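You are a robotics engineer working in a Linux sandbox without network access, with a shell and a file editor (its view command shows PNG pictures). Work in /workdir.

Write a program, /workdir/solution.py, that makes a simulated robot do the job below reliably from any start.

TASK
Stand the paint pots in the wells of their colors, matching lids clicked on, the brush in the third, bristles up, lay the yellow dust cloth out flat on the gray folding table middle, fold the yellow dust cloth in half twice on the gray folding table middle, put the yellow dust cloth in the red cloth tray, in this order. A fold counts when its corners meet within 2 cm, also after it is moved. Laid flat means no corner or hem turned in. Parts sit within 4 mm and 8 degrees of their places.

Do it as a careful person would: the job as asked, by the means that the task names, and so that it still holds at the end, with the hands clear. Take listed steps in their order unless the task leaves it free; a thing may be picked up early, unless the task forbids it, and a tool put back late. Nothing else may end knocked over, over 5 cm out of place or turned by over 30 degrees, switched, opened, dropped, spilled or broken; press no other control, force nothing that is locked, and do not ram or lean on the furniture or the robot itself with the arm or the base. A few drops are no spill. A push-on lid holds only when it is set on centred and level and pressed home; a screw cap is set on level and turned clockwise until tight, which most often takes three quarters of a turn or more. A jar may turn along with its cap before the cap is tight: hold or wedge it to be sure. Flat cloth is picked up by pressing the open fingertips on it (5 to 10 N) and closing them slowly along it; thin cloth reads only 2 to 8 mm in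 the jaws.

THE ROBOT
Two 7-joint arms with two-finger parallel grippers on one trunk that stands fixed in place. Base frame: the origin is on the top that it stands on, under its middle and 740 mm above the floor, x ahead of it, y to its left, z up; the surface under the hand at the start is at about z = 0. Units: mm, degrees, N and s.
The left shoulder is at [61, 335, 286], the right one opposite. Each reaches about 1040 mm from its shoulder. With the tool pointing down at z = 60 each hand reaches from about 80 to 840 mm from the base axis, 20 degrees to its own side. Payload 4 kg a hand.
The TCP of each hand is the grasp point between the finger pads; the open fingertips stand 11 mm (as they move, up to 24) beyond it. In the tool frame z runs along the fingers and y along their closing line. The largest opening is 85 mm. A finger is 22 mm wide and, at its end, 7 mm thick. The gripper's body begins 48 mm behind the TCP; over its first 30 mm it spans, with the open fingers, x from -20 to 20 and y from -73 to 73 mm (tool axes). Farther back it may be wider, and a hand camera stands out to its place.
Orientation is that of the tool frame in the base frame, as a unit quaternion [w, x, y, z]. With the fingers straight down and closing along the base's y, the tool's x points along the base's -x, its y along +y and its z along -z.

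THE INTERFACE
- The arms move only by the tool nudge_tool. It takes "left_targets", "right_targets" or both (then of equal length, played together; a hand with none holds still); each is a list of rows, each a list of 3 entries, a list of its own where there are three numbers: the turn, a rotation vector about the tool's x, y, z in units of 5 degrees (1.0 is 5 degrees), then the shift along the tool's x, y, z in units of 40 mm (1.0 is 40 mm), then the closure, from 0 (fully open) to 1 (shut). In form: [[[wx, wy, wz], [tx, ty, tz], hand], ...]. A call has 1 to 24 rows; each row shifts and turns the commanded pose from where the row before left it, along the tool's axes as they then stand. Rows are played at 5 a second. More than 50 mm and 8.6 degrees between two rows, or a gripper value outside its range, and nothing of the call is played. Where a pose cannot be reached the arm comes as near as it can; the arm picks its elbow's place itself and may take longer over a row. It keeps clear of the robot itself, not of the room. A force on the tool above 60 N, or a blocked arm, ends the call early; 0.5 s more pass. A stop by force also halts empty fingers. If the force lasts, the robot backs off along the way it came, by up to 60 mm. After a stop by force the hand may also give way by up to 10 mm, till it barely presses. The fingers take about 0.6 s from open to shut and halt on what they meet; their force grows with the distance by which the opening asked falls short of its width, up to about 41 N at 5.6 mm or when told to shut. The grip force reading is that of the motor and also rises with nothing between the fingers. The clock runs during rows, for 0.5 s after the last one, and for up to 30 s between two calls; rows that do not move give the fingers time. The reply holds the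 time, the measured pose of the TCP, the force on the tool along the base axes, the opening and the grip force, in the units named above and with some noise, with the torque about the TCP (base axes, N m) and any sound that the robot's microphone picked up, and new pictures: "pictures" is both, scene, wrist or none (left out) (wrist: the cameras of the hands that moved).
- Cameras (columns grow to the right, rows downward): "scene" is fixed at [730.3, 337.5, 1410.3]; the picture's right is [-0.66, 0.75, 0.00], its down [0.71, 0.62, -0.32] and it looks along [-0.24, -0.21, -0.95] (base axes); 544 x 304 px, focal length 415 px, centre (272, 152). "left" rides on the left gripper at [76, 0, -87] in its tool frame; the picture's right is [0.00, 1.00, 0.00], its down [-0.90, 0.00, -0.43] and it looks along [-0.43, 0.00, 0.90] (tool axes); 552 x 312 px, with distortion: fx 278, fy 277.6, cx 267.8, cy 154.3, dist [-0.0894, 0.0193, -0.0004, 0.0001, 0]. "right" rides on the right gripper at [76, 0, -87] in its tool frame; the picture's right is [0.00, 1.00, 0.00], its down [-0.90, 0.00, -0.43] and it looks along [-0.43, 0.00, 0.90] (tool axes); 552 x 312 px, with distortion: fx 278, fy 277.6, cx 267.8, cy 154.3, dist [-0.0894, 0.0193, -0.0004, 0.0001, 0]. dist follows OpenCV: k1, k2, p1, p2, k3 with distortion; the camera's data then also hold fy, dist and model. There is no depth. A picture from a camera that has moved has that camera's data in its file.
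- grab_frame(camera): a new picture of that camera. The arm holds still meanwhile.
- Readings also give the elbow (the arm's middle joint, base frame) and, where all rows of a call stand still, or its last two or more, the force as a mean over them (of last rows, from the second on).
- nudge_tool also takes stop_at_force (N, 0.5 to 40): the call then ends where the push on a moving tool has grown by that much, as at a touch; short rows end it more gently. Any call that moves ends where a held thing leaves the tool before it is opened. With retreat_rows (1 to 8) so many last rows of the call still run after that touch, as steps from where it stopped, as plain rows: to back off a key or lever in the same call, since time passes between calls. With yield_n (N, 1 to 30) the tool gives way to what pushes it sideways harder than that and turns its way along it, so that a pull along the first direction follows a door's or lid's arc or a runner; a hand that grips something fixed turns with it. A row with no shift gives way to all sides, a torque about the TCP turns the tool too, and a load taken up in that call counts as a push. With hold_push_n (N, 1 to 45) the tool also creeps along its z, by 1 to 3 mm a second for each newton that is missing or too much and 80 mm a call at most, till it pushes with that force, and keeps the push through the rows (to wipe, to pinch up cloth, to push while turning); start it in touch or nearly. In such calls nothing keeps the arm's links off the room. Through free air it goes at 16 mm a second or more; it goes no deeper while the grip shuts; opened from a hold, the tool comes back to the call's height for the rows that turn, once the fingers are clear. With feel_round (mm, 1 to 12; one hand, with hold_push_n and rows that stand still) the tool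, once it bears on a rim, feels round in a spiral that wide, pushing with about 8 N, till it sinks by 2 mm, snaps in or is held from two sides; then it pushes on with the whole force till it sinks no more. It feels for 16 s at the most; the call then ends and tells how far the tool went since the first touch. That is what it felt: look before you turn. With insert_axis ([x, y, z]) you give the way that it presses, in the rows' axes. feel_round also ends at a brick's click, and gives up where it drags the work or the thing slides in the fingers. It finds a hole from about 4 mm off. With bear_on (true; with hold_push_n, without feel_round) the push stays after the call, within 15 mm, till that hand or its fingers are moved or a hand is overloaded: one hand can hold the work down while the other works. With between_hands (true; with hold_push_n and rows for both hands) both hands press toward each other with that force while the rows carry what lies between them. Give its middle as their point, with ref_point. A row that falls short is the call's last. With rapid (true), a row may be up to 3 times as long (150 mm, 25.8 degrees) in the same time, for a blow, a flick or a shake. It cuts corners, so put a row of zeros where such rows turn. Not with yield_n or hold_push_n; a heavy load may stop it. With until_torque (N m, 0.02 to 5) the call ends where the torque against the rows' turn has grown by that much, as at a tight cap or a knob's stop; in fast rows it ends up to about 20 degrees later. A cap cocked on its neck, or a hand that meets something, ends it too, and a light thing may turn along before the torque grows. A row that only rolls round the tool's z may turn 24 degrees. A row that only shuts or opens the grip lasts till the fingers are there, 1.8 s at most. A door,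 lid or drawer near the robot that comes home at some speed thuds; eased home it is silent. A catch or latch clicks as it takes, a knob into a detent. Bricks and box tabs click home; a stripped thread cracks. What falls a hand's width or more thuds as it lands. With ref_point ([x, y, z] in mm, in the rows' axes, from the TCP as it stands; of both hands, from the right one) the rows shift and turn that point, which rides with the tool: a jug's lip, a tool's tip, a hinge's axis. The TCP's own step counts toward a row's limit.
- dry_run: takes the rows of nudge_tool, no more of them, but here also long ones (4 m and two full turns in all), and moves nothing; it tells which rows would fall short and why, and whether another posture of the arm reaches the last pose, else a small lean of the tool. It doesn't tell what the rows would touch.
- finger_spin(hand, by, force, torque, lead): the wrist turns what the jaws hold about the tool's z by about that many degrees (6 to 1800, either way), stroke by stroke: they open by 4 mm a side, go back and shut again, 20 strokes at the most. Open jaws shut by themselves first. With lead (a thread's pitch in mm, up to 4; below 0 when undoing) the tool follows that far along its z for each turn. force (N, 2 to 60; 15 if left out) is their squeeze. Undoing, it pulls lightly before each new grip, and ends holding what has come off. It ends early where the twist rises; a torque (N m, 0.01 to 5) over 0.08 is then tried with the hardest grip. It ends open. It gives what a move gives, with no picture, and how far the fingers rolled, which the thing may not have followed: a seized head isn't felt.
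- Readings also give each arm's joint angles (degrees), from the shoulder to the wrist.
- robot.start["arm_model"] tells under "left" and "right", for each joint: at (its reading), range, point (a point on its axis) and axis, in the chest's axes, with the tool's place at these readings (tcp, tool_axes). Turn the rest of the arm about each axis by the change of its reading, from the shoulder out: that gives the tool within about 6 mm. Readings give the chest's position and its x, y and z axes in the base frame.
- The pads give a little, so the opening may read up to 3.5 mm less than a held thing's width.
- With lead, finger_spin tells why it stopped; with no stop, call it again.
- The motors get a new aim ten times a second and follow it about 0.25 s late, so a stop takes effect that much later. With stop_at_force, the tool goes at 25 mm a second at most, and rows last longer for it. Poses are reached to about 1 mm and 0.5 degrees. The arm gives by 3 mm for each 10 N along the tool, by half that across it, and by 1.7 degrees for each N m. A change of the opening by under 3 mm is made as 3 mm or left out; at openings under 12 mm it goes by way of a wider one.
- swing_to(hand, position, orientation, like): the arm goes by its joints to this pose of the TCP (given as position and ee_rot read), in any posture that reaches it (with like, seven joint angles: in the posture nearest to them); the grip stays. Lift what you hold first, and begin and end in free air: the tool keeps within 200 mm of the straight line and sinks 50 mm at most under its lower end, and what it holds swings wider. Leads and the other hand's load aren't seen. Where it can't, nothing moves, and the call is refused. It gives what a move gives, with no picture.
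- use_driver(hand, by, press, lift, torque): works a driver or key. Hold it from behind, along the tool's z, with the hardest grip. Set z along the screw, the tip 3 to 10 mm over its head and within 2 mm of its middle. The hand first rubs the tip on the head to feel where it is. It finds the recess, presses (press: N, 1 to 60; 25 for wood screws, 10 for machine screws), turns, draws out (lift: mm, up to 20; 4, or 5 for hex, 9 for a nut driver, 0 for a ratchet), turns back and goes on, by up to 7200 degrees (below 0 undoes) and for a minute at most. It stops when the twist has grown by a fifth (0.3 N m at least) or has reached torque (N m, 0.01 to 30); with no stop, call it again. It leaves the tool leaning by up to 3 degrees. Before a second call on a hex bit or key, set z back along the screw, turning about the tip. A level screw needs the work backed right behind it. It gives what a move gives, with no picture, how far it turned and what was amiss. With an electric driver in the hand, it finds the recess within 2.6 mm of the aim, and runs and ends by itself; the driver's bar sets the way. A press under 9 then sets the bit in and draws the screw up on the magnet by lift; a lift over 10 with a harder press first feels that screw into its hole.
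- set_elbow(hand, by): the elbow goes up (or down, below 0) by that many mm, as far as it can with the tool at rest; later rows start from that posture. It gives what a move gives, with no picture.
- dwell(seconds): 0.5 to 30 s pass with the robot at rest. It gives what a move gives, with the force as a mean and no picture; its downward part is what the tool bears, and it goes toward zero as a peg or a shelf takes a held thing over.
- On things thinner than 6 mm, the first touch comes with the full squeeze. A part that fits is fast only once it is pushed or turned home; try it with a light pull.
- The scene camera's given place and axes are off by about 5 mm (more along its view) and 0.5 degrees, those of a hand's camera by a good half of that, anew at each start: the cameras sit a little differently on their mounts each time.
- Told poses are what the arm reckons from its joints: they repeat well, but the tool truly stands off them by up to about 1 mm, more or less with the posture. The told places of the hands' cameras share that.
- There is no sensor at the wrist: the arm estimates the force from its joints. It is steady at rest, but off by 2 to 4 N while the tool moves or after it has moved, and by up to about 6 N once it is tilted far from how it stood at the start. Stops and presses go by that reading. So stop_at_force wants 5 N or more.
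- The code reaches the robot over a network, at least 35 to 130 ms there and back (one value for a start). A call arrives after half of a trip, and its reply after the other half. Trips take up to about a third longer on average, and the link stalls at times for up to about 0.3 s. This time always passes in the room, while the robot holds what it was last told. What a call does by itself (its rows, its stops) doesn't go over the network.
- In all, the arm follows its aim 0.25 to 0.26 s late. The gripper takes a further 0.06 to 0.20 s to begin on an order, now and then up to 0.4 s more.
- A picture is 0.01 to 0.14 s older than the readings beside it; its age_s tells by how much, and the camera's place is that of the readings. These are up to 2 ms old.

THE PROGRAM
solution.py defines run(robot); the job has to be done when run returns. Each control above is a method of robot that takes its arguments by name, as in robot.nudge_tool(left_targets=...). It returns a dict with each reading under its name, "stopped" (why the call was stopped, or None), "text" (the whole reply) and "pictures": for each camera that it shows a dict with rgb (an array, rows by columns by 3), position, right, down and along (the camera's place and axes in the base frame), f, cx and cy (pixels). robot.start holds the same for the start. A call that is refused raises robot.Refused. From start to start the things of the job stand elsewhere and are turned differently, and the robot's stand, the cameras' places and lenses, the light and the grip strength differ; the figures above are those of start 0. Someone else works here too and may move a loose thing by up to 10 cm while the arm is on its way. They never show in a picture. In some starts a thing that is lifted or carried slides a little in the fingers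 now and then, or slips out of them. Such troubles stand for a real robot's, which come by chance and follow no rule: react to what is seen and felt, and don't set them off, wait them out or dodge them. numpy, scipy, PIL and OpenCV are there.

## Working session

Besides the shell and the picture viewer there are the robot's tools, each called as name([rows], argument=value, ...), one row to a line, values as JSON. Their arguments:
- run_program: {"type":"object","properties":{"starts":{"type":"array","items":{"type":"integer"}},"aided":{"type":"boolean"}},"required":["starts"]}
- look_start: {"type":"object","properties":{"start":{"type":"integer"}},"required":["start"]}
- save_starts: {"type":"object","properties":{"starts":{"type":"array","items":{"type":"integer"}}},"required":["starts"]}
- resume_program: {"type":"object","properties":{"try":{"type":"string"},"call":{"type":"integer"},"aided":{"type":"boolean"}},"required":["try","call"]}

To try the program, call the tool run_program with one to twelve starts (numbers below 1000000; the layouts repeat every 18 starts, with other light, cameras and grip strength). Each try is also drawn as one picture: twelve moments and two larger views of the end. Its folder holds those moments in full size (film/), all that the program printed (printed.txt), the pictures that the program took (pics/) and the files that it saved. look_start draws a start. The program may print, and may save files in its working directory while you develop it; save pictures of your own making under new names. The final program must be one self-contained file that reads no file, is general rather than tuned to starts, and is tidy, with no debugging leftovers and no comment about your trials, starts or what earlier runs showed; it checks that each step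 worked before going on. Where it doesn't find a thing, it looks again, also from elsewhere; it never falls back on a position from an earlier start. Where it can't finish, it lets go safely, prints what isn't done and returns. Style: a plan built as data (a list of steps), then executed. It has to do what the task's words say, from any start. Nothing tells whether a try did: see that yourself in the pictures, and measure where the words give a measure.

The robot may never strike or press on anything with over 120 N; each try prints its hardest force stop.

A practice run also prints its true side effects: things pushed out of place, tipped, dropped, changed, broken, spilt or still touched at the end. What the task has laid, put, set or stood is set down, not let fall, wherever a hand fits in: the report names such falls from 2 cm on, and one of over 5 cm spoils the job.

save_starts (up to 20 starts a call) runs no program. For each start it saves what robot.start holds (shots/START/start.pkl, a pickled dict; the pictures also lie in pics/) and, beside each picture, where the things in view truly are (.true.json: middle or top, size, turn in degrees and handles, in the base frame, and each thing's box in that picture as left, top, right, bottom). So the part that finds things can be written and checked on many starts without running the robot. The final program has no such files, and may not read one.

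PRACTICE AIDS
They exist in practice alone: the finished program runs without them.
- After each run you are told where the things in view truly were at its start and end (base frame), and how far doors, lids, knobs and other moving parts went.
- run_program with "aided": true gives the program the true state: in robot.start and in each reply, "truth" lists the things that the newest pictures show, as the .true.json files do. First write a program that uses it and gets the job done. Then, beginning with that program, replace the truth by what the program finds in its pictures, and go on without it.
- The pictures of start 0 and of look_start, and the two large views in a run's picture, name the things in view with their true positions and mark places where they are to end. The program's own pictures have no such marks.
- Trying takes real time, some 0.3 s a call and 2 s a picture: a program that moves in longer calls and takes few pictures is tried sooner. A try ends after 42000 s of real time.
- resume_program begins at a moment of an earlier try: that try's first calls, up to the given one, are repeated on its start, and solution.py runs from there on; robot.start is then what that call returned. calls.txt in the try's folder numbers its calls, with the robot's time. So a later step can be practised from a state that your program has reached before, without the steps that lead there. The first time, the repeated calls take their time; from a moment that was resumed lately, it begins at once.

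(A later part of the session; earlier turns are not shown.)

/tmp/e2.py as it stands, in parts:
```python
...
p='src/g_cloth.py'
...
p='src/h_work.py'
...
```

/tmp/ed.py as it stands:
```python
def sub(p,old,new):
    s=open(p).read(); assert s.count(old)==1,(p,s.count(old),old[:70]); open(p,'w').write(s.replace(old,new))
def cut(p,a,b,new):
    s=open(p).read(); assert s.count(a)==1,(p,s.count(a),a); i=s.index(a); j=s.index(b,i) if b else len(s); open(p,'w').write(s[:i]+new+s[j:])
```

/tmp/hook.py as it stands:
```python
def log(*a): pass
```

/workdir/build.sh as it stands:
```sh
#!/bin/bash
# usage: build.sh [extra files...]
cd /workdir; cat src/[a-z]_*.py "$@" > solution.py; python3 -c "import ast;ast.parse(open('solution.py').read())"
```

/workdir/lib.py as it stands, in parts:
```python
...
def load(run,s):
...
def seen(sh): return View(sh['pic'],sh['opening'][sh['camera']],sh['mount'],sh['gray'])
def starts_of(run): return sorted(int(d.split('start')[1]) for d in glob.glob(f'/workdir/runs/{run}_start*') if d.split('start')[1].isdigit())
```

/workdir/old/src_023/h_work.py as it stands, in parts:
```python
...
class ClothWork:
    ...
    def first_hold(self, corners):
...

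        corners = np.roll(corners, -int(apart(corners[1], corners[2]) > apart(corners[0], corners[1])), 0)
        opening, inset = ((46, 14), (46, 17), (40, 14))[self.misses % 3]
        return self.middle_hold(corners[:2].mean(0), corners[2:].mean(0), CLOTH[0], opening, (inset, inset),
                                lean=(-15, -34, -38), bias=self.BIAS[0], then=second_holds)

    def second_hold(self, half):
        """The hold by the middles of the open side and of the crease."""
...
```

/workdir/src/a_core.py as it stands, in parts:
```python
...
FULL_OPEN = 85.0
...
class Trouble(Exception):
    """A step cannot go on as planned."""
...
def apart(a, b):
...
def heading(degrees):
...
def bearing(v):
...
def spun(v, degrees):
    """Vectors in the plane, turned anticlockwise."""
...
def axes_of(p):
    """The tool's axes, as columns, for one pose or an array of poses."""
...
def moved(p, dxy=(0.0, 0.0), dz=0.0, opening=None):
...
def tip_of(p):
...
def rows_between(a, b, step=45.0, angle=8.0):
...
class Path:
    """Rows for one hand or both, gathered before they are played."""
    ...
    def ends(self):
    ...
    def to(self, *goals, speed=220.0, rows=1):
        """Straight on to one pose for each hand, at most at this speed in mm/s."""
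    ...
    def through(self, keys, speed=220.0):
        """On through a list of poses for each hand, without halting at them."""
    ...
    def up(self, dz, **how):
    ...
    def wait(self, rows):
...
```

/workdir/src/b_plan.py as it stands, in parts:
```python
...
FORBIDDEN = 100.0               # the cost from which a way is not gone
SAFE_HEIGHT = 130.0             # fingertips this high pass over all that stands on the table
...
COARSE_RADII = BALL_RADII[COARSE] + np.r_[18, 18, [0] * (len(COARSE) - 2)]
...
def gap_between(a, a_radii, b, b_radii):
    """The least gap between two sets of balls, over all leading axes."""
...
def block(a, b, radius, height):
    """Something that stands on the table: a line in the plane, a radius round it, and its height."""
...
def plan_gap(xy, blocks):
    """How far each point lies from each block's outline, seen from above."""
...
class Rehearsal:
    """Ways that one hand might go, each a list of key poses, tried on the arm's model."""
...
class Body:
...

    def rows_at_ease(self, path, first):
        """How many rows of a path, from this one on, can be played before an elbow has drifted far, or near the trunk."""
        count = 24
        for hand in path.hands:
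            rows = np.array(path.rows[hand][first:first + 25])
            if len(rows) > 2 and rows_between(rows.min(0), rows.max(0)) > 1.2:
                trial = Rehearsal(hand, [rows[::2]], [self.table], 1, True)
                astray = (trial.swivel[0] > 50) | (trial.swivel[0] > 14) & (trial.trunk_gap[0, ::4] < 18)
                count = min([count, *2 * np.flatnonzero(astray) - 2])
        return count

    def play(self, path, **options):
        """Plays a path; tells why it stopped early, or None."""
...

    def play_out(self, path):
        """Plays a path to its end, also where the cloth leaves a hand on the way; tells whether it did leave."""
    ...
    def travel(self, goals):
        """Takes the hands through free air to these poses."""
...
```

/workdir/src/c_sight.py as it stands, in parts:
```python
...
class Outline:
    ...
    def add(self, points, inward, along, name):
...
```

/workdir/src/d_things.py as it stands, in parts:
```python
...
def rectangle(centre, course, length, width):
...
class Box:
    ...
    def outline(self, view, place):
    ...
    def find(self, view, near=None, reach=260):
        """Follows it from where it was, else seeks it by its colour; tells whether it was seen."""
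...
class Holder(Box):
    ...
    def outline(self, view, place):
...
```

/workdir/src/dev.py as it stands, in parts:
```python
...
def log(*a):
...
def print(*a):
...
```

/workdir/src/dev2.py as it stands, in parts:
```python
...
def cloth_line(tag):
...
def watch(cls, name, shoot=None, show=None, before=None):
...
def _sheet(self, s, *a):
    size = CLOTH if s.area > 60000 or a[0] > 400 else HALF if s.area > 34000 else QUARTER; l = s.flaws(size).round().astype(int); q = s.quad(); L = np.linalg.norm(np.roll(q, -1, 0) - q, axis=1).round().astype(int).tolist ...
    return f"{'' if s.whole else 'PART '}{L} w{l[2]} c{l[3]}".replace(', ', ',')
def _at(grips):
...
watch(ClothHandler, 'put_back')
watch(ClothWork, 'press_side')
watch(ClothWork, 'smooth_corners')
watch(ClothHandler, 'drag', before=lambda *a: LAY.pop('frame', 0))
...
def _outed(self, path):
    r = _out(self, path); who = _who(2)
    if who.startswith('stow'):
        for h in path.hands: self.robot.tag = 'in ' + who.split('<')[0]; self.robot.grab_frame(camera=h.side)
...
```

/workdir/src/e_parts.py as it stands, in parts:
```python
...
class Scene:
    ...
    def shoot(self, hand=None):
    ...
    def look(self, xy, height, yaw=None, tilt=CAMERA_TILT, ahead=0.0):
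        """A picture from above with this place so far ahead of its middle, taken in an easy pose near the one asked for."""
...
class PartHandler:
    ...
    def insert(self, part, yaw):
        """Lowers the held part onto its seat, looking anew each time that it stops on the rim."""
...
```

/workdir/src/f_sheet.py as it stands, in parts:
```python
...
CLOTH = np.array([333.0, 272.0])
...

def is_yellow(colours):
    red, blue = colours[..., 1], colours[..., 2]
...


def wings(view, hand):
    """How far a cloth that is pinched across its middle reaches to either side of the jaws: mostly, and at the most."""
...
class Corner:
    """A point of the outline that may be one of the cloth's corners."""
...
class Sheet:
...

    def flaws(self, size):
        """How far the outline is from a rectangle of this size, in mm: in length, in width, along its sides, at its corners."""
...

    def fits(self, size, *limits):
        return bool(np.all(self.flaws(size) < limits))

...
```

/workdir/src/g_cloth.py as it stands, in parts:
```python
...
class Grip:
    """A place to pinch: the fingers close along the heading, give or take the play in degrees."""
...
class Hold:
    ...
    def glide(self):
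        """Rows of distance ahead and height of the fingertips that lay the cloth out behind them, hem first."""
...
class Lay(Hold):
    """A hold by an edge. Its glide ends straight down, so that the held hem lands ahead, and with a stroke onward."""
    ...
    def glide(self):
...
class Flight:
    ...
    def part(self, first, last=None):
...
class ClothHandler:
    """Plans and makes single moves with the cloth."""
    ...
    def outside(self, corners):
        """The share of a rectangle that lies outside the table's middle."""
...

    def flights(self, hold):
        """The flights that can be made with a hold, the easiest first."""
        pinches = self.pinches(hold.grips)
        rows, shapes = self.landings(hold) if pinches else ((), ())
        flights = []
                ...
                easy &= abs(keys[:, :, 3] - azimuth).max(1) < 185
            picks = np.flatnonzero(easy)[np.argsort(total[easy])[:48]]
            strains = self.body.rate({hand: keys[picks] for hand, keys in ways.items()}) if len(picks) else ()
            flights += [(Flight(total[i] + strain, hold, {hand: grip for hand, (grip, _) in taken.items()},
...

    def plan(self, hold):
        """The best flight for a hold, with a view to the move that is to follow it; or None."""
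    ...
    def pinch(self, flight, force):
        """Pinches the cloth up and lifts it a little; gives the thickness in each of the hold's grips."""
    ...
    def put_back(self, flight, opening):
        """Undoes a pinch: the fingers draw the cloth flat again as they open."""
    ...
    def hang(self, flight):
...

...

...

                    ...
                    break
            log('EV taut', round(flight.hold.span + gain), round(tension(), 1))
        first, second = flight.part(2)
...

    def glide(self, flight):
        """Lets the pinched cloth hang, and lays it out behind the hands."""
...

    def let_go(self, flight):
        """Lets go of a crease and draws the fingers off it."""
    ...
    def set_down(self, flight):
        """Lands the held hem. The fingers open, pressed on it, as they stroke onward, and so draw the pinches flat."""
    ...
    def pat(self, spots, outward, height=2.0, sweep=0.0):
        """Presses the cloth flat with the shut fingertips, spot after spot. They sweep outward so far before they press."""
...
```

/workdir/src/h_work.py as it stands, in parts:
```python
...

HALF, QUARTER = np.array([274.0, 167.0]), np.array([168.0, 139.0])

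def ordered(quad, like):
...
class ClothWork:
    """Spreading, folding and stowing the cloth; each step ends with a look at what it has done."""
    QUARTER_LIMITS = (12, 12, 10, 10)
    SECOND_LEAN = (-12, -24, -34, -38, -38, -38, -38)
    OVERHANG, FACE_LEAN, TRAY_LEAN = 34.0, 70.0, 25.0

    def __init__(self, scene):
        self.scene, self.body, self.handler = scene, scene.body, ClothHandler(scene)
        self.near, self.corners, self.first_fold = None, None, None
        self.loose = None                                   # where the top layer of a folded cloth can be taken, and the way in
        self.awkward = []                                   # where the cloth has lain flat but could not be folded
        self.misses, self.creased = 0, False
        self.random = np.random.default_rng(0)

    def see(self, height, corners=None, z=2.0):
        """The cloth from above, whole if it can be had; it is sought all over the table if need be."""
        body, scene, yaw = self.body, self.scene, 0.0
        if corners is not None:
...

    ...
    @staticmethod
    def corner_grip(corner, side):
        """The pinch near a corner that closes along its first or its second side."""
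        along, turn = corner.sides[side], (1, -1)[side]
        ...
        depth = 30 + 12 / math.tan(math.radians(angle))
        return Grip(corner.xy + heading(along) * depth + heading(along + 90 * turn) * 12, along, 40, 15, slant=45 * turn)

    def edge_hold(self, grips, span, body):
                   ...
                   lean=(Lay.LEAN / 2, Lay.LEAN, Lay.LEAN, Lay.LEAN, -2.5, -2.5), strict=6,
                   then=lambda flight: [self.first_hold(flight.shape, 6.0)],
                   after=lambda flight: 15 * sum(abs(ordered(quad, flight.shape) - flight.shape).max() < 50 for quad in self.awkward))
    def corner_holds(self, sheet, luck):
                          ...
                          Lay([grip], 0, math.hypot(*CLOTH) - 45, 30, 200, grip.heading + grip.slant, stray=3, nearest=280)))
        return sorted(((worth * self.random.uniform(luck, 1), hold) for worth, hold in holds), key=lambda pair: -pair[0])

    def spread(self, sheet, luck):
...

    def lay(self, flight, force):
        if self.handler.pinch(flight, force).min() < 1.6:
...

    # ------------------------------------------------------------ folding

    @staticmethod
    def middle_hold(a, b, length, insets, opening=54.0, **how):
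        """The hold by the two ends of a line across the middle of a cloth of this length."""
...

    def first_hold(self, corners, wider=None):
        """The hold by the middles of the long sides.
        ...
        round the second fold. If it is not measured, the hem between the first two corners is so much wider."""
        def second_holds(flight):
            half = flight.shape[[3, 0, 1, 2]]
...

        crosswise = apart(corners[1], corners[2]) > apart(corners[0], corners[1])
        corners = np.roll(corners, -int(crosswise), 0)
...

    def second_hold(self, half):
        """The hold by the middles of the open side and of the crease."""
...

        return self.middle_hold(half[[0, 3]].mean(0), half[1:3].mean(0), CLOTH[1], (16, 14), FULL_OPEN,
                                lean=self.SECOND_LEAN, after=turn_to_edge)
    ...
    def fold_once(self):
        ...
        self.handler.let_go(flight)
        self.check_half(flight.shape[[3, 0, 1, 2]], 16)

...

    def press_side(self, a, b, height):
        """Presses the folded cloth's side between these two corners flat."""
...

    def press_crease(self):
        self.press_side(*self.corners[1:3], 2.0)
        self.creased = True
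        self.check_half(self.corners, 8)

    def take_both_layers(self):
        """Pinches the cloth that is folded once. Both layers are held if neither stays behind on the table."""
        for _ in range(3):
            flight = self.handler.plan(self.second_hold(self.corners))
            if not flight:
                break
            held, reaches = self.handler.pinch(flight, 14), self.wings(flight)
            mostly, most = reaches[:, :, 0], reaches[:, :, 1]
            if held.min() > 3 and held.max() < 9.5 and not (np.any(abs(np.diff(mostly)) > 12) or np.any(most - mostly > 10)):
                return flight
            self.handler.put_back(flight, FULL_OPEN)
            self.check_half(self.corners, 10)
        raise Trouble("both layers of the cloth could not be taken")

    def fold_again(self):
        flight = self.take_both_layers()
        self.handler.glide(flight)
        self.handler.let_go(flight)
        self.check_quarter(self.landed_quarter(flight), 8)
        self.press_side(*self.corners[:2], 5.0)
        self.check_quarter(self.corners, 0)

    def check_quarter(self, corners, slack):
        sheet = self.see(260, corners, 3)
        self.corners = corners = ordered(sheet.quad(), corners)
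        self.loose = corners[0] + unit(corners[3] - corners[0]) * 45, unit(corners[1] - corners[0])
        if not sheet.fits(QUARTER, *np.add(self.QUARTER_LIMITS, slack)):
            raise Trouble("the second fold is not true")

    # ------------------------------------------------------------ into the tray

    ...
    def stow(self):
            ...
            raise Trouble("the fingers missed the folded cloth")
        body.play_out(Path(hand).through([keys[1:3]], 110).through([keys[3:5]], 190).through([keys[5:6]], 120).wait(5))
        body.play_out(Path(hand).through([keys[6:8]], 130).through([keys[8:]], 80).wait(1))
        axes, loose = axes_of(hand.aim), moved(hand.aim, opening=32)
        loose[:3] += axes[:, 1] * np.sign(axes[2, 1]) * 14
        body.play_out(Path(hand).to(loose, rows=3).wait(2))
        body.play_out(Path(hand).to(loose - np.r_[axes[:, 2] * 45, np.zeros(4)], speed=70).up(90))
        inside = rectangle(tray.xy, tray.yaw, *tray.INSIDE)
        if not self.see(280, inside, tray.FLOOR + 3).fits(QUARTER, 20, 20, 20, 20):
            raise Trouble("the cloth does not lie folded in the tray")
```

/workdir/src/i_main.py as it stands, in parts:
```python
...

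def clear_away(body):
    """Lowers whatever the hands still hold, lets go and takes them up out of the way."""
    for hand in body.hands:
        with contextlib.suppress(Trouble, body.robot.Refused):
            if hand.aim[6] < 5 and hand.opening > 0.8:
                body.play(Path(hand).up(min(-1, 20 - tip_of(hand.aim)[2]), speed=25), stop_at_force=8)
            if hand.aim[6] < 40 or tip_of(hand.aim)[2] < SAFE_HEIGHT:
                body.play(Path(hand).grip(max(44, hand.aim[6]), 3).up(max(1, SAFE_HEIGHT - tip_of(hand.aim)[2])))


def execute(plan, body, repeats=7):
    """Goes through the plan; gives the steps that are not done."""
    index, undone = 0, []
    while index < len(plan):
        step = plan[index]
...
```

```bash
cd /workdir && mkdir -p old/src_026 && cp src/*.py old/src_026/ && cat > /tmp/e27.py <<'EOF'
import sys; sys.path.insert(0,'/tmp')
from ed import *
F='src/f_sheet.py'
cut(F,'    def flaws(self, size):','    def fits(self','''    def strays(self):
        """How far the outline strays from its four-sided figure, in mm: along the sides, and at each corner."""
        quad = self.quad()
        sides = np.array([block(a, b, 0, 0) for a, b in zip(quad, np.roll(quad, 1, 0))])
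        reach, off = np.linalg.norm(self.outline[:, None] - quad, axis=2), plan_gap(self.outline, sides).min(1)
        return off[reach.min(1) > 30].max(), np.maximum(reach.min(0) - 2, (off[:, None] * (reach <= 30)).max(0))

    def flaws(self, size):
        """How far the outline is from a rectangle of this size, in mm: in length, in width, along its sides, at its corners."""
        along, corners = self.strays()
        return np.r_[abs(side_lengths(self.quad()).reshape(2, 2) - size).max(0), along, corners.max()]

''')
sub(F,'def is_yellow(colours):','''def side_lengths(corners):
    return np.linalg.norm(np.roll(corners, -1, 0) - corners, axis=1)


def is_yellow(colours):''')

G='src/g_cloth.py'
sub(G,'''    def flights(self, hold):
        """The flights that can be made with a hold, the easiest first."""
        pinches = self.pinches(hold.grips)
''','''    def flights(self, hold, pinches=None):
        """The flights that can be made with a hold, the easiest first."""
        pinches = pinches or self.pinches(hold.grips)
''')
sub(G,'''            picks = np.flatnonzero(easy)[np.argsort(total[easy])[:48]]
''','''            ranks = ((rows[:, 3] == rows[:, 3:]) & (total < total[:, None])).sum(1)
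            picks = np.flatnonzero(easy)[np.argsort((total + 0.8 * ranks)[easy])[:52]]
''')
cut(G,"            log('EV taut'",'    def glide(self, flight):','''        self.change_span(flight, gain)

    def change_span(self, flight, gain):
        """Fits the rest of a flight to the span that the cloth has allowed. With a much shorter one it is planned anew."""
        first, second = flight.part(2)
        lines = (first - second)[:, :2] / np.linalg.norm((first - second)[:, :2], axis=1, keepdims=True)
        first[:, :2] += lines * gain / 2
        second[:, :2] -= lines * gain / 2
        if gain < -14:
            taken = {hand: (flight.grips[hand], keys[0]) for hand, keys in flight.keys.items()}
            others = self.flights(dataclasses.replace(flight.hold, span=flight.hold.span + gain), [(0.0, taken)])
            if not others:
                raise Trouble("the cloth is held too short to be laid out")
            flight.keys, flight.course, flight.shape = others[0].keys, others[0].course, others[0].shape

''')

B='src/b_plan.py'
cut(B,'    def rows_at_ease(self','    def play(self','''    def rows_at_ease(self, path, first):
        """How many rows of a path, from this one on, can be played before an elbow has drifted far, or near the robot."""
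        rows = {hand: np.array(path.rows[hand][first:first + 25]) for hand in path.hands}
        if not any(len(poses) > 2 and rows_between(poses.min(0), poses.max(0)) > 1.2 for poses in rows.values()):
            return 24
        trials = [Rehearsal(hand, [poses[::2]], [self.table], 1, True) for hand, poses in rows.items()]
        between = gap_between(trials[0].balls, COARSE_RADII, trials[1].balls, COARSE_RADII) if len(trials) == 2 else math.inf
        astray = [(trial.swivel > 50) | (trial.swivel > 14) & (np.minimum(trial.trunk_gap, between + 12)[:, ::4] < 18)
                  for trial in trials]
        return min([24, *2 * np.flatnonzero(np.any(astray, 0)) - 2])

''')

I='src/i_main.py'
cut(I,'def clear_away(body):','def execute(','''def clear_away(body):
    """Lowers whatever the hands still hold, lets go and takes them up out of the way."""
    holding = [hand for hand in body.hands if hand.aim[6] < 5 and hand.opening > 0.8]
    with contextlib.suppress(Trouble, body.robot.Refused):
        if holding:
            height = min(tip_of(hand.aim)[2] for hand in holding)
            body.play(Path(*holding).up(min(-1, 20 - height), speed=25), stop_at_force=8)
    for hand in body.hands:
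        with contextlib.suppress(Trouble, body.robot.Refused):
            if hand.aim[6] < 40 or tip_of(hand.aim)[2] < SAFE_HEIGHT:
                body.play(Path(hand).grip(max(44, hand.aim[6]), 3).up(max(1, SAFE_HEIGHT - tip_of(hand.aim)[2])))


''')
sub(I,'''def execute(plan, body, repeats=7):
    """Goes through the plan; gives the steps that are not done."""''','''def execute(plan, body, repeats=20):
    """Goes through the plan; gives the steps that are not done."""''')

H='src/h_work.py'
sub(H,'''HALF, QUARTER = np.array([274.0, 167.0]), np.array([168.0, 139.0])''','''HALF, QUARTER = np.array([276.0, 167.0]), np.array([168.0, 140.0])''')
cut(H,'    QUARTER_LIMITS =','    def see(self','''    SECOND_LEAN = (-12, -24, -34, -38, -38, -38, -38)
    OVERHANG, FACE_LEAN, TRAY_LEAN = 34.0, 70.0, 25.0

    def __init__(self, scene):
        self.scene, self.body, self.handler = scene, scene.body, ClothHandler(scene)
        self.near = None
        self.folds, self.corners, self.floor = 0, None, 0.0     # how often it is folded, and where it lies so
        self.laid, self.first_fold = None, None                 # the flight that last laid it out, and the next one
        self.shunned = []                                       # grips that have not served: place, radius, what is left of their promise
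        self.awkward = []                                       # where it has lain flat but could not be folded
        self.misses, self.creased = 0, False
        self.random = np.random.default_rng(0)

''')
sub(H,'''    def corner_grip(corner, side):
        """The pinch near a corner that closes along its first or its second side."""''','''    def corner_grip(corner, side, opening=40, inset=12):
        """The pinch near a corner that closes along its first or its second side."""''')
sub(H,'''heading(along + 90 * turn) * 12, along, 40, 15, slant=45 * turn)''','''heading(along + 90 * turn) * inset, along, opening, 15, slant=45 * turn)''')
sub(H,'''self.first_hold(flight.shape, 6.0)]''','''self.first_hold(flight.shape, flight)]''')
sub(H,'''        return sorted(((worth * self.random.uniform(luck, 1), hold) for worth, hold in holds), key=lambda pair: -pair[0])
''','''        holds = [(worth * self.random.uniform(luck, 1) * math.prod(
            left for grip in hold.grips for xy, radius, left in self.shunned if apart(grip.xy, xy) < radius), hold) for worth, hold in holds]
        return sorted(holds, key=lambda pair: -pair[0])
''')
cut(H,'    def lay(self, flight, force):','    # ------------------------------------------------------------ folding','''    def lay(self, flight, force, thickest=math.inf):
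        """Makes a flight that lays the cloth out. A hem that has been held twice running had better trail the next time."""
        grips, held = list(flight.grips.values()), self.handler.pinch(flight, force)
        missed = (held < 1.6) | (held > thickest)
        if missed.any():
            self.shunned += [(grip.xy, 15, 0.25) for grip, miss in zip(grips, missed) if miss]
            return self.handler.put_back(flight, grips[0].opening + 2)
        again = self.laid and all(min(apart(grip.xy, corner) for corner in self.laid.shape[:2]) < 70 for grip in grips)
        self.folds, self.floor, self.laid = 0, 0.0, flight
        self.handler.glide(flight)
        self.handler.set_down(flight)
        self.shunned = [(corner, 70, 0.5) for corner in flight.shape[:2] if again]
        return flight.shape

    def unfold(self, sheet, attempt):
        """Opens a fold that is not true. A small, light pinch takes the top layer alone."""
        corners, opening, force = ordered(sheet.quad(), self.corners), 36 + 2 * attempt, 7 + attempt
        if self.folds == 1 and attempt < 2:
            corners = corners[::int(np.sign(-cv2.contourArea(np.float32(corners), True)))]
            a, b, inward = corners[0], corners[3], bearing(corners[1] + corners[2] - corners[0] - corners[3])
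            grips = [self.corner_grip(Corner(a + heading(inward) * 3, (inward - 90, inward), 0, 1), 1, opening, 16),
                     self.corner_grip(Corner(b + heading(inward) * 3, (inward, inward + 90), 0, 1), 0, opening, 16)]
            flight = self.handler.plan(self.edge_hold(grips, CLOTH[1] - 37, inward))
            if flight:
                return self.lay(flight, force, 3.6)
        if self.folds == 1:
            place, inward = corners[[0, 3]].mean(0), unit(corners[1] - corners[0])
        else:
            place, inward = corners[0] + unit(corners[3] - corners[0]) * (70 if self.floor else 45), unit(corners[1] - corners[0])
        grip = Grip(place + inward * ((31, 46, 38)[attempt % 3] + 8 * self.floor), bearing(inward), opening, height=2 + self.floor, slant=0.0)
        flight = self.handler.plan(Lay([grip], 0, 340, 40, 200, grip.heading, stray=3, nearest=280))
        return flight and self.lay(flight, force)

    def smooth_corners(self, sheet, limit):
        """Presses down the corners that seem short, as they may only be standing up."""
        corners = sheet.quad()
        for corner, flaw in zip(corners, sheet.strays()[1]):
            if flaw >= limit:
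                outward = unit(corner - corners.mean(0))
                self.handler.pat([corner - outward * 16], outward, sweep=28)

    def lay_flat(self):
        scene, shape = self.scene, self.corners if self.folds else None
        scene.heap, self.shunned = [], []
        self.near = scene.middle + (40, -30) if self.near is None else self.near
        scene.tray.find(scene.look(scene.tray.xy, 400, -20, ahead=60))
        for attempt in range(14):
            sheet = self.see(480, shape, 2 + self.floor)
            limits = np.add((18, 12, 8, 6) if self.creased else (5.5, 10, 7.5, 5.8), np.clip(attempt - 5, 0, 3) * 0.7)
            placed = self.handler.outside(sheet.quad()) < 0.3
            if placed and sheet.fits(CLOTH, *limits + (0, 0, 0, 8)) and not sheet.fits(CLOTH, *limits):
                self.smooth_corners(sheet, limits[3])
                sheet = self.see(480, sheet.quad())
            if placed and sheet.fits(CLOTH, *limits):
                self.first_fold = self.handler.plan(self.first_hold(sheet.quad(), self.laid))
                if self.first_fold and self.first_fold.cost < FORBIDDEN / 2:
                    return
                self.awkward.append(sheet.quad())
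            if self.folds and sheet.folded and attempt < 4:
                shape = self.unfold(sheet, attempt)
            else:
                shape = self.spread(sheet, 1.0 if attempt < 2 else 0.4)
        raise Trouble("the cloth does not come to lie flat")

''')
sub(H,"def middle_hold(a, b, length, insets, opening=54.0, **how):","def middle_hold(a, b, length, insets, opening, **how):")
cut(H,'    def first_hold(self, corners','        def second_holds','''    def first_hold(self, corners, laid):
        """The hold by the middles of the long sides. The hem that the cloth was laid out by had better come underneath."""
''')
cut(H,'        crosswise = apart(','    def second_hold(','''        corners = np.roll(corners, -int(apart(corners[1], corners[2]) > apart(corners[0], corners[1])), 0)
        inset = (14, 17, 12)[self.misses % 3]
        return self.middle_hold(corners[:2].mean(0), corners[2:].mean(0), CLOTH[0], (inset, inset), 46.0, lean=(-15, -34, -38),
                                rear=-5 * heading(laid.course) if laid else np.zeros(2), then=second_holds)

''')
sub(H,"CLOTH[1], (16, 14), FULL_OPEN,","CLOTH[1], self.SECOND_INSETS, FULL_OPEN,")
sub(H,"    SECOND_LEAN = (","    SECOND_INSETS, SECOND_FORCE = (16, 14), 14\n    SECOND_LEAN = (")
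cut(H,"        self.check_half(flight.shape[[3, 0, 1, 2]], 16)","    def press_side(",'''        self.check_half(flight.shape[[3, 0, 1, 2]], 2.0)

    def check_half(self, corners, slack=0.0):
        """Looks at the cloth that is folded once: a layer that stands out makes it too long, or spoils its outline."""
        sheet = self.see(360, corners)
        self.folds, self.corners = 1, ordered(sheet.quad(), corners)
        first, _, second, open_side = side_lengths(self.corners)
        if abs(open_side - HALF[0]) > 3.6 + slack or abs(first - second) > 4.5 + slack \\
                or not sheet.fits(HALF, 12, 12, 3.4 + slack / 2, 6 + slack):
            raise Trouble("the first fold is not true")

''')
cut(H,"    def press_side(self","    # ------------------------------------------------------------ into the tray",'''    def press_crease(self):
        a, b = self.corners[1:3]
        line, outward = unit(b - a), unit(a + b - self.corners[0] - self.corners[3])
        self.handler.pat(np.linspace(a + line * 13, b - line * 13, round(apart(a, b) / 28)) - outward * 7, outward)
        self.creased = True
        self.check_half(self.corners)

    def take_both_layers(self):
        """Pinches the cloth that is folded once. Both layers are held if the open side is thick and neither stays behind."""
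        for _ in range(3):
            flight = self.handler.plan(self.second_hold(self.corners))
            if not flight:
                break
            held, reaches = self.handler.pinch(flight, self.SECOND_FORCE), self.wings(flight)
            mostly, most = reaches[:, :, 0], reaches[:, :, 1]
            if np.all(held > (4.2, 3)) and held.max() < 9.5 and not (np.any(abs(np.diff(mostly)) > 12) or np.any(most - mostly > 10)):
                return flight
            self.handler.put_back(flight, FULL_OPEN)
            self.check_half(self.corners, 0.5)
        raise Trouble("both layers of the cloth could not be taken")

    def fold_again(self):
        flight = self.take_both_layers()
        self.handler.glide(flight)
        self.handler.let_go(flight)
        if not self.lies_folded(self.landed_quarter(flight), 12, 12, 9, 9):
            raise Trouble("the second fold is not true")

    def lies_folded(self, corners, *limits):
        """Looks at the cloth that is folded twice."""
        sheet = self.see(260, corners, 3 + self.floor)
        self.folds, self.corners = 2, ordered(sheet.quad(), corners)
        return sheet.fits(QUARTER, *limits)

''')
cut(H,"        body.play_out(Path(hand).through([keys[1:3]], 110)","",'''        body.play_out(Path(hand).through([keys[1:3]], 110).through([keys[3:5]], 190).through([keys[5:6]], 120).wait(5))
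        if self.gapes(hand):
            self.near, self.folds = self.scene.middle + (120, 70), 0
            body.travel({hand: moved(hand.aim, self.near - hand.aim[:2])})
            raise Trouble("a corner of the folded cloth is not in the fingers")
        body.play_out(Path(hand).through([keys[6:8]], 130).through([keys[8:]], 80).wait(1))
        axes, loose = axes_of(hand.aim), moved(hand.aim, opening=32)
        loose[:3] += axes[:, 1] * np.sign(axes[2, 1]) * 14
        body.play_out(Path(hand).to(loose, rows=3).wait(2))
        body.play_out(Path(hand).to(loose - np.r_[axes[:, 2] * 45, np.zeros(4)], speed=70).up(90))
        self.floor, turn = tray.FLOOR, bearing(tip_of(keys[-1])[:2] - tip_of(keys[5])[:2]) - bearing(outward)
        if not self.lies_folded(spun(self.corners - self.corners.mean(0), turn) + tray.xy, 12, 12, 12, 12):
            raise Trouble("the cloth does not lie folded in the tray")

    def gapes(self, hand):
        """Whether the folded cloth hangs open, as it does when a corner has dropped: it then fills more of the hand's view."""
        return self.scene.shoot(hand).yellow_share() > 0.07
''')
EOF
python3 /tmp/e27.py && sed -n 1,75p src/c_sight.py
```

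```text
# ---------------------------------------------------------------- pictures
# A colour is three logarithms, taken against the table's own gray: brightness, red over green, blue over green.

PALETTE = {name: (np.array(mean), np.array(spread)) for name, (mean, spread) in {
    "table": ((-0.05, 0.0, 0.0), (0.4, 0.04, 0.04)),
    "white": ((0.2, 0.02, -0.02), (0.4, 0.06, 0.06)),
    "green": ((-0.35, -0.26, -0.22), (0.5, 0.09, 0.1)),
    "cream": ((0.25, 0.08, -0.15), (0.4, 0.05, 0.06)),
    "wood": ((-0.68, 0.31, -0.21), (0.35, 0.1, 0.09)),
    "handle": ((-0.15, 0.26, -0.48), (0.4, 0.09, 0.15)),
    "bristles": ((-0.85, 0.18, -0.18), (0.4, 0.07, 0.08)),
    "red": ((-0.6, 0.98, -0.25), (0.6, 0.28, 0.2)),
    "yellow": ((-0.4, 0.24, -1.3), (1.0, 0.12, 0.38))}.items()}


def likeness(colours, name):
    mean, spread = PALETTE[name]
    return np.exp(-0.25 * ((((colours - mean) / spread) ** 2).sum(-1)) ** 1.5 / 2)


def sample(image, pixels):
    """The picture's values at these columns and rows."""
    count = pixels.size // 2
    table = np.resize(np.float32(pixels), (count // 256 + 1, 256, 2))
    values = cv2.remap(image, table, None, cv2.INTER_LINEAR, borderMode=cv2.BORDER_CONSTANT)
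    return values.reshape((-1,) + image.shape[2:])[:count].reshape(pixels.shape[:-1] + image.shape[2:])


class View:
    """A picture of a hand's camera. The mount is how the camera is truly turned (degrees) and shifted."""

    def __init__(self, picture, opening, mount, gray):
        self.told_place = np.array(picture["position"], float)
        self.told_axes = Rotation.from_matrix(np.array([picture[axis] for axis in ("right", "down", "along")]).T).as_matrix()
        self.focal = np.array([picture["f"], picture.get("fy", picture["f"])])
        self.centre = np.array([picture["cx"], picture["cy"]])
        self.dist = np.array(picture.get("dist", np.zeros(5)), float)
        self.rgb = cv2.GaussianBlur(picture["rgb"].astype(np.float32), (0, 0), 0.7)
        self.mount(mount)
        self.balance(gray)
        self.clear = self.past_fingers(opening)

    def mount(self, mount):
        self.axes = self.told_axes @ Rotation.from_rotvec(mount[:3], degrees=True).as_matrix()
        self.place = self.told_place + self.told_axes @ mount[3:]

    def balance(self, gray):
        self.light = self.rgb / np.float32(gray)
        logs = np.log(self.light + 0.02)
        self.colours = np.dstack([logs[..., 1], logs[..., 0] - logs[..., 1], logs[..., 2] - logs[..., 1]])

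    def past_fingers(self, opening):
        """1 where neither the picture's border nor the camera's own hand is in the way."""
        clear = np.zeros(self.rgb.shape[:2], np.uint8)
        clear[2:-2, 2:-2] = 1
        tip, half = tip_reach(opening), opening / 2
        c, s = heading(CAMERA_TILT)
        boxes = (((14, half - 2.5, half + 11, tip + 3), (14, half - 2.5, half + 11, tip - 40)),
                 ((15, half + 4, half + 17, tip - 9), (17, half + 2, half + 22, tip - 42)),
                 ((19, half + 1, half + 23, tip - 42), (23, 0, half / 2 + 50, -70)))
        for side, box in itertools.product((-1, 1), boxes):
            points = np.array([(sign * x, side * y, z) for x, *ys, z in box for y in ys for sign in (-1, 1)])
            local = (points - CAMERA_PLACE) @ np.array([[0, 1, 0], [-c, 0, -s], [-s, 0, c]]).T
            cv2.fillConvexPoly(clear, cv2.convexHull(self.lens(local, 3.0).round().astype(np.int32)), 0)
        return clear.astype(np.float32)

    def lens(self, local, widest=1.7):
        k1, k2, p1, p2, k3 = self.dist
        flat = local[..., :2] / np.maximum(local[..., 2:], 1.0)
        x, y = flat[..., 0], flat[..., 1]
        r2 = np.minimum(x * x + y * y, widest)
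        gain = 1 + r2 * (k1 + r2 * (k2 + r2 * k3))
        bent = np.stack([x * gain + 2 * p1 * x * y + p2 * (r2 + 2 * x * x),
```

```bash
cd /workdir && cat > /tmp/e27b.py <<'EOF'
import sys; sys.path.insert(0,'/tmp')
from ed import *
sub('src/h_work.py',"return self.scene.shoot(hand).yellow_share() > 0.07","return is_yellow(self.scene.shoot(hand).colours).mean() > 0.07")
D='src/dev2.py'
sub(D,"watch(ClothWork, 'press_side')\n","watch(ClothHandler, 'change_span', show=lambda s, r, fl, g: f'taut {fl.hold.span + g:.0f} gain {g:.0f}')\nwatch(ClothWork, 'gapes', show=lambda s, r, h: f'{r} {is_yellow(s.scene.shoot(h).colours).mean():.3f}')\n")
sub(D,"    if who.startswith('stow'):","    if who.startswith('stow') and tip_of(path.ends()[0])[2] < 60:")
sub(D,"L = np.linalg.norm(np.roll(q, -1, 0) - q, axis=1).round().astype(int).tolist()","L = side_lengths(q).round().astype(int).tolist()")
sub(D,"w{l[2]} c{l[3]}\"","w{s.flaws(size)[2]:.1f} c{s.flaws(size)[3]:.1f}\"")
EOF
python3 /tmp/e27b.py; ./build.sh /tmp/hook.py; cat t_fake.py; cat ev.sh; cat > /tmp/t_g.py <<'EOF'
import sys; sys.path.insert(0,'/workdir')
from lib import *
for run in ('022','025','026'):
  for s in starts_of(run):
    try: S=load(run,s)
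    except Exception: continue
    r=[(sh['n'],round(float(is_yellow(seen(sh).colours).mean()),3),int(tip_of(sh['pose'])[2])) for sh in S if sh['tag']=='in stow']
    if r: print(run,s,r)
EOF
python3 /tmp/t_g.py
```

```text
import sys,os,time,pickle
os.environ['OMP_NUM_THREADS']='1'
import lib,numpy as np,cv2
from fake import Fake
src=open('solution.py').read()
HV={}
for L,items in pickle.load(open('heaps.pk','rb')).items():
    v=lib.View.__new__(lib.View); v.__dict__=items[0][1]; HV[L]=v
for n in map(int,sys.argv[1:]):
    M={}; exec(src,M); globals().update({k:v for k,v in M.items() if k in 'Body Scene ClothWork ClothHandler rectangle spun Trouble table_top Sheet Corner bearing unit tip_of apart'.split()})
    r=Fake(n,M); b=Body(r); sc=Scene(b); T=r.T; hc=np.array(T['pot holder']['centre'][:2]); sc.middle=hc-(400,34); b.table=table_top(sc.middle[1]+450)
    sc.holder.xy=hc; sc.tray.xy=np.array(T['red cloth tray']['centre'][:2]); sc.tray.yaw=T['red cloth tray']['yaw']; sc.tray.find=lambda *a:True
    for p in sc.parts.values(): p.xy=sc.holder.well(p.colour); p.foot=47 if 'lid' in p.name else 5
    st=dict(poly=None,lays=0,t=time.time()); hv=HV.get(n%18); C=np.array(T['yellow dust cloth']['own_corners'])[:,:2]; LAYS=int(os.environ.get('LAYS',1))
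    if hv is None: st['poly']=C
    class V:
        def plan(s,z,centre,reach,step):
            if st['poly'] is None: return hv.plan(z,centre,reach,step)
            line=np.arange(-reach,reach+.5); g=np.stack(np.meshgrid(centre[0]+line,centre[1]+line,indexing='ij'),-1); m=np.zeros(g.shape[:2],'u1')
            cv2.fillPoly(m,[np.round(st['poly']-g[0,0])[:,::-1].astype('i4')],1)
            return g,(m[...,None]*np.array([0,.24,-1.3])).astype('f4'),np.ones(m.shape,bool)
    sc.shoot=V
    W=ClothWork(sc); H=W.handler; glide,drag,pinch,tf=H.glide,H.drag,H.pinch,W.tray_flight; out=[]
    def _glide(p):
        glide(p); Q=p.shape; h=p.hold
        if h.body is None: st['poly']=rectangle(Q.mean(0),p.course,h.length+4,h.width)
        elif len(h.grips)==2:
            w=272 if h.width<300 else 332; P=rectangle(Q.mean(0),p.course,604-w,w); st['lays']+=1
            if st['lays']<LAYS or h.span<235: P=np.vstack([P[0]+(P[3]-P[0])*.1,P[0]+(P[1]-P[0])*.15,P[1:]])
            st['poly']=P
        else: st['poly']=np.array([(Q[0]+Q[1])/2,Q[0]*.4+Q[3]*.6,(Q[2]+Q[3])/2,Q[1]*.6+Q[2]*.4])
    def _pinch(p,force):
        hold=p.hold; k='fold' if hold.body is None else f'{len(hold.grips)}c s{hold.span:.0f}'
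        at=''.join(f' {np.argmin(d)}@{d.min():.0f}' for g in hold.grips for d in [np.linalg.norm(C-g.xy,axis=1)]) if st['poly'] is None else ''
        out.append(f"{k}{at}: {p.cost:.0f} at {p.shape.mean(0).round().astype(int)} c{p.course:.0f} o{H.outside(p.shape):.2f} {time.time()-st['t']:.0f}s"); st['t']=time.time()
        pinch(p,force); return np.array([5.,5.])
    W.wings=lambda fl: np.full((2,2,2),100.)
    def _drag(c,g): drag(c,g); st['poly']=g
    def _tf():
        k,o=tf(); st['poly']=rectangle(sc.tray.xy,sc.tray.yaw,168,139); out.append(f'tray:{b.rate({b.left:k[None]})[0]:.0f}'); return k,o
    H.glide,H.pinch,H.drag,W.tray_flight=_glide,_pinch,_drag,_tf
    sw=r.swing_to
    def _sw(**k):
        f=sys._getframe(2); names=[]; g=f.f_locals.get('goals'); hs=f.f_locals['self'].hands
        while f and len(names)<5: names.append(f.f_code.co_name); f=f.f_back
        out.append('SWING'+(f"\n {k['hand']} {names[2:]} from {[(h.aim[:6].round().astype(int).tolist(),np.degrees(h.joints).round().astype(int).tolist()) for h in hs]} to {[(h.side,p[:6].round().astype(int).tolist()) for h,p in g.items()]}\n" if os.environ.get('V') else '')); return sw(**k)
    r.swing_to=_sw; pat=H.pat
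    def _pat(*a,**k):
        t=r.r['clock']; pat(*a,**k)
        if t==r.r['clock']: out.append('NOPAT')
        elif len(a[0]) not in (10,6,1): out.append('split')
    H.pat=_pat
    try:
        for f in (W.lay_flat,W.fold_once,W.press_crease,W.fold_again,W.stow): f()
    except M['Trouble'] as t: out.append(f'TROUBLE {t}')
    print(n,'' if hv else '(true)',sc.middle.astype(int),round(r.r['clock']),'s |',' | '.join(out),flush=True)
#!/bin/bash
# ev.sh RUN [starts]: condensed events
run=$1; shift
for d in ${@:-$(ls -d runs/${run}_start* | grep -v '\.' | sed 's/.*start//' | sort -n)}; do echo "== $d (L$((d%18))) $(grep VARIANT runs/${run}_start$d/log.txt | cut -c9-)"; grep -E "^(${EVS:-EV}|PRINT|CRASH)" runs/${run}_start$d/log.txt | sed 's/^EV //' | cut -c1-${W:-190}; done
022 46 [(59, 0.021, 6), (60, 0.017, 6), (61, 0.055, 237), (62, 0.202, 14), (63, 0.23, 17), (64, 0.118, 151)]
022 64 [(60, 0.02, 7), (61, 0.014, 6), (62, 0.059, 241), (63, 0.199, 15), (64, 0.222, 18), (65, 0.113, 154)]
026 80 [(69, 0.024, 7), (70, 0.018, 6), (71, 0.058, 236), (72, 0.21, 15), (73, 0.236, 18), (74, 0.121, 152)]
```

```bash
cd /workdir && ls runs | grep -E "^02[2-9]" | tr '\n' ' ' | cut -c1-1500; grep -l "in stow" runs/*/log.txt; cat lib.py | head -30
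```

```text
022_start19 022_start20 022_start28 022_start35 022_start38 022_start45 022_start46 022_start48 022_start50 022_start53 022_start63 022_start64 023_start36 023_start39 023_start40 023_start41 023_start42 023_start43 023_start44 023_start46 023_start47 023_start49 023_start51 023_start52 024_start19 024_start20 024_start27 024_start28 024_start30 024_start32 024_start35 024_start37 024_start38 024_start45 024_start46 024_start48 025_start54 025_start57 025_start58 025_start61 025_start62 025_start65 025_start67 025_start69 025_start70 025_start77 025_start78 025_start81 026_start55 026_start56 026_start68 026_start71 026_start72 026_start73 026_start74 026_start75 026_start76 026_start79 026_start80 026_start88 
runs/015_start8/log.txt
runs/017_start45/log.txt
runs/022_start46/log.txt
runs/022_start64/log.txt
runs/023_start46/log.txt
runs/024_start46/log.txt
runs/026_start80/log.txt
import glob,pickle,numpy as np,cv2
from mont import mont
exec(''.join(open(f).read() for f in sorted(glob.glob('/workdir/src/[a-z]_*.py'))))
np.set_printoptions(precision=2,suppress=True,linewidth=200)
STARTS=(12,28,48,46,84,64,120,138,156,174,192,210)
def shots(run,s): return pickle.load(open(f'/workdir/runs/{run}_start{s}/shots.pkl','rb'))
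def gray_of(S):
    sh=S[0]; v=View(sh['pic'],85,np.zeros(6),np.ones(3)); g,_,ok=v.plan(0,(500,340),140,5); return np.median(sample(v.rgb,v.pixels(np.dstack([g,0*g[...,0]])))[ok],0)
def view_of(sh,gray,mount=np.zeros(6)): return View(sh['pic'],sh['opening'][sh['camera']],mount,gray)
def canvas(v,k=2,gain=110): return cv2.resize(np.clip(v.light[...,::-1]*gain,0,255).astype('u1'),None,fx=k,fy=k,interpolation=cv2.INTER_CUBIC)
def dots(im,px,col=(255,0,0),k=2,r=1):
    for p in np.reshape(px,(-1,2)): cv2.circle(im,tuple(np.round(((p+.5)*k-.5)*16).astype(int).tolist()),r*16,col,-1,cv2.LINE_AA,4)
def all_parts(): return [Pot('green paint pot','green'),Pot('cream paint pot','cream'),Lid('green pot lid','green'),Lid('cream pot lid','cream'),Brush('stubby touch-up brush','handle')]
def layout(n):
    import json; T={}
    for f in glob.glob(f'/workdir/shots/{n%18}/**/*.true.json',recursive=True):
        d=json.load(open(f)); d=d if isinstance(d,list) else d.get('things',d)
        for t in d: T[t['name']]=t
    return T
def sheet_img(sh,label='',half=230,res=1.15,C=None,extra=None):
    c=sh.centre; g=np.arange(-half,half,res); X,Y=np.meshgrid(c[0]-g,c[1]-g,indexing='ij'); v=sh.view
    im=np.clip(sample(v.light,v.pixels(np.dstack([X,Y,0*X+2])))[...,::-1]*140,0,255).astype('u1').copy()
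    to=lambda p:(int(round((c[1]-p[1]+half)/res)),int(round((c[0]-p[0]+half)/res)))
    for p in sh.outline[::5]: cv2.circle(im,to(p),0,(0,0,255),-1)
    for k,p in enumerate(C if C is not None else []): cv2.circle(im,to(p),2,(255,0,0),-1); cv2.putText(im,str(k),to(np.array(p[:2])+(-12,0)),0,.4,(255,255,255))
    cv2.putText(im,label,(3,12),0,.45,(255,255,0),1)
    return im,to
def load(run,s):
    out=[]
    with open(f'/workdir/runs/{run}_start{s}/shots.pk','rb') as f:
```

```bash
cd /workdir && sed -n 30,50p lib.py; cat > /tmp/t_g.py <<'EOF'
import sys; sys.path.insert(0,'/workdir')
from lib import *
for run,s in (('022',46),('022',64),('023',46),('024',46),('026',80)):
    S=load(run,s)
    for sh in S:
        if sh['tag']=='in stow' and tip_of(sh['pose'])[2]>200:
            v=seen(sh); y=is_yellow(v.colours); m=y&(v.clear>0)
            print(run,s,sh['n'],round(float(y.mean()),3),round(float(m.mean()),3),round(float(m[120:].mean()),3), sh['pose'].round(), sh['opening'])
EOF
python3 /tmp/t_g.py
```

```text
    with open(f'/workdir/runs/{run}_start{s}/shots.pk','rb') as f:
        while True:
            try: out.append(pickle.load(f))
            except EOFError: break
    for sh in out:
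        if sh['gray'] is None and len(out)>1: sh['gray']=out[1]['gray']
    return out
def seen(sh): return View(sh['pic'],sh['opening'][sh['camera']],sh['mount'],sh['gray'])
def starts_of(run): return sorted(int(d.split('start')[1]) for d in glob.glob(f'/workdir/runs/{run}_start*') if d.split('start')[1].isdigit())
022 46 61 0.055 0.048 0.019 [ 682. -209.  258.   54.   26.  -18.    4.] {'left': 3.6, 'right': 36.0}
022 64 62 0.059 0.051 0.025 [ 681. -209.  262.   54.   26.  -19.    4.] {'left': 3.6, 'right': 36.4}
023 46 33 0.109 0.097 0.111 [ 680. -211.  255.   53.   25.  -19.    3.] {'left': 3.1, 'right': 36.5}
024 46 29 0.046 0.04 0.017 [ 680. -210.  257.   53.   25.  -19.    4.] {'left': 3.6, 'right': 35.5}
026 80 71 0.058 0.042 0.016 [ 652. -137.  257.   60.   27.  -16.    4.] {'left': 3.7, 'right': 36.0}
```

```bash
cd /workdir && cat > /tmp/e27c.py <<'EOF'
import sys; sys.path.insert(0,'/tmp')
from ed import *
sub('src/h_work.py',"        return is_yellow(self.scene.shoot(hand).colours).mean() > 0.07","        view = self.scene.shoot(hand)\n        return (is_yellow(view.colours) * view.clear).mean() > 0.072")
sub('src/dev2.py',"{is_yellow(s.scene.shoot(h).colours).mean():.3f}')","{[(is_yellow(v.colours) * v.clear).mean() for v in [s.scene.shoot(h)]][0]:.3f}' + cloth_line(' |'))")
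sub('t_fake.py',"    W.wings=lambda","    W.gapes=lambda h: False\n    W.wings=lambda")
sub('t_fake.py',"st['poly']=rectangle(Q.mean(0),p.course,h.length+4,h.width)","st['poly']=rectangle(Q.mean(0),p.course,h.length+4,h.width+(3 if h.width>200 else 0))")
EOF
python3 /tmp/e27c.py; ./build.sh; (timeout 570 python3 t_fake.py 0 1 2 3 4 5 6 7 8 > /tmp/f1.txt 2>&1 & timeout 570 python3 t_fake.py 9 10 11 12 13 14 15 16 17 > /tmp/f2.txt 2>&1; wait); cat /tmp/f1.txt /tmp/f2.txt | cut -c1-330
```

```text
0  [200 100] 228 s | 2c s243 2@25 3@34: 9 at [230 100] c-45 o0.03 5s | fold: 4 at [240  70] c-15 o0.00 5s | fold: 2 at [240 130] c-105 o0.00 3s | tray:1
1  [200 100] 232 s | 2c s243 2@33 3@35: 10 at [230 130] c-45 o0.05 4s | fold: 3 at [240  70] c-15 o0.00 5s | fold: 2 at [240 130] c-105 o0.00 3s | tray:0
2  [150 100] 254 s | 2c s243 2@33 3@27: 12 at [230 100] c-45 o0.11 4s | fold: 5 at [230  70] c-15 o0.00 5s | fold: 2 at [230 100] c-120 o0.00 3s | tray:2
3  [250  50] 289 s | 2c s161 2@35 3@62: 10 at [230  80] c-45 o0.03 8s | 2c s243: 20 at [270  80] c30 o0.03 4s | fold: 6 at [250  80] c45 o0.00 4s | fold: 2 at [270  50] c60 o0.00 3s | tray:1
4  [200 150] 320 s | 2c s191 2@34 3@72: 11 at [250 120] c-45 o0.06 4s | 2c s243: 18 at [290  90] c90 o0.18 5s | 2c s243: 8 at [250 120] c-45 o0.08 14s | fold: 5 at [280 150] c-15 o0.00 4s | fold: 3 at [220 120] c-105 o0.00 2s | tray:3
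5  [250  50] 279 s | 2c s191 2@36 3@32: 10 at [270  50] c-60 o0.01 4s | 2c s243: 5 at [290  50] c90 o0.00 5s | fold: 2 at [270  20] c30 o0.00 4s | fold: 2 at [270  50] c60 o0.00 2s | tray:2
6  [200 150] 236 s | 2c s243 2@32 3@31: 9 at [230 120] c-45 o0.05 4s | fold: 5 at [280 150] c-15 o0.00 4s | fold: 3 at [220 120] c-105 o0.00 2s | tray:0
7  [200 150] 284 s | 2c s304 3@35 1@34: 12 at [250 150] c60 o0.05 6s | 2c s243: 9 at [230 120] c-45 o0.05 13s | fold: 5 at [280 150] c-15 o0.00 5s | fold: 3 at [220 120] c-105 o0.00 2s | tray:0
8  [200 100] 227 s | 2c s243 2@33 3@34: 9 at [230 100] c-45 o0.03 5s | fold: 4 at [240  70] c-15 o0.00 5s | fold: 2 at [240 130] c-105 o0.00 3s | tray:0
9  [150  50] 230 s | 2c s243 2@32 3@33: 17 at [230  80] c-45 o0.13 4s | fold: 5 at [230  20] c-30 o0.01 5s | fold: 2 at [230 110] c-120 o0.00 3s | tray:0
10  [250 100] 230 s | 2c s243 2@33 3@34: 5 at [270 100] c-45 o0.02 5s | fold: 3 at [270  70] c-15 o0.00 5s | fold: 2 at [270 100] c-120 o0.00 3s | tray:0
11  [250 150] 227 s | 2c s243 2@33 3@35: 12 at [270 180] c-30 o0.03 4s | fold: 4 at [270 120] c-15 o0.00 4s | fold: 2 at [270 150] c-90 o0.00 3s | tray:0
12  [250 100] 232 s | 2c s243 2@33 3@34: 5 at [270 100] c-45 o0.02 5s | fold: 3 at [270  70] c-15 o0.00 5s | fold: 2 at [270 100] c-120 o0.00 3s | SWING | tray:0
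13  [250  50] 274 s | 2c s191 2@58 3@32: 5 at [270  50] c-45 o0.02 4s | 2c s243: 9 at [270  50] c90 o0.00 8s | fold: 2 at [270  20] c30 o0.00 5s | fold: 2 at [270  50] c60 o0.00 3s | tray:2
14 (true) [200 100] 231 s | 2c s243: 13 at [230  70] c-60 o0.04 4s | fold: 5 at [240  70] c-15 o0.00 5s | fold: 2 at [240 130] c-105 o0.00 3s | tray:0
15  [200 150] 249 s | 2c s243 2@36 3@32: 14 at [210 120] c-45 o0.04 4s | fold: 9 at [280 180] c-15 o0.00 4s | fold: 5 at [220 150] c-60 o0.00 2s | tray:1
16  [200 100] 230 s | 2c s243 2@34 3@22: 10 at [230 130] c-45 o0.05 4s | fold: 3 at [240  70] c-15 o0.00 5s | fold: 2 at [240 130] c-105 o0.00 2s | tray:0
17 (true) [250 100] 231 s | 2c s243: 10 at [230 100] c-60 o0.01 4s | fold: 4 at [270  70] c-15 o0.00 5s | fold: 2 at [270 100] c-120 o0.00 3s | SWING | tray:0
```

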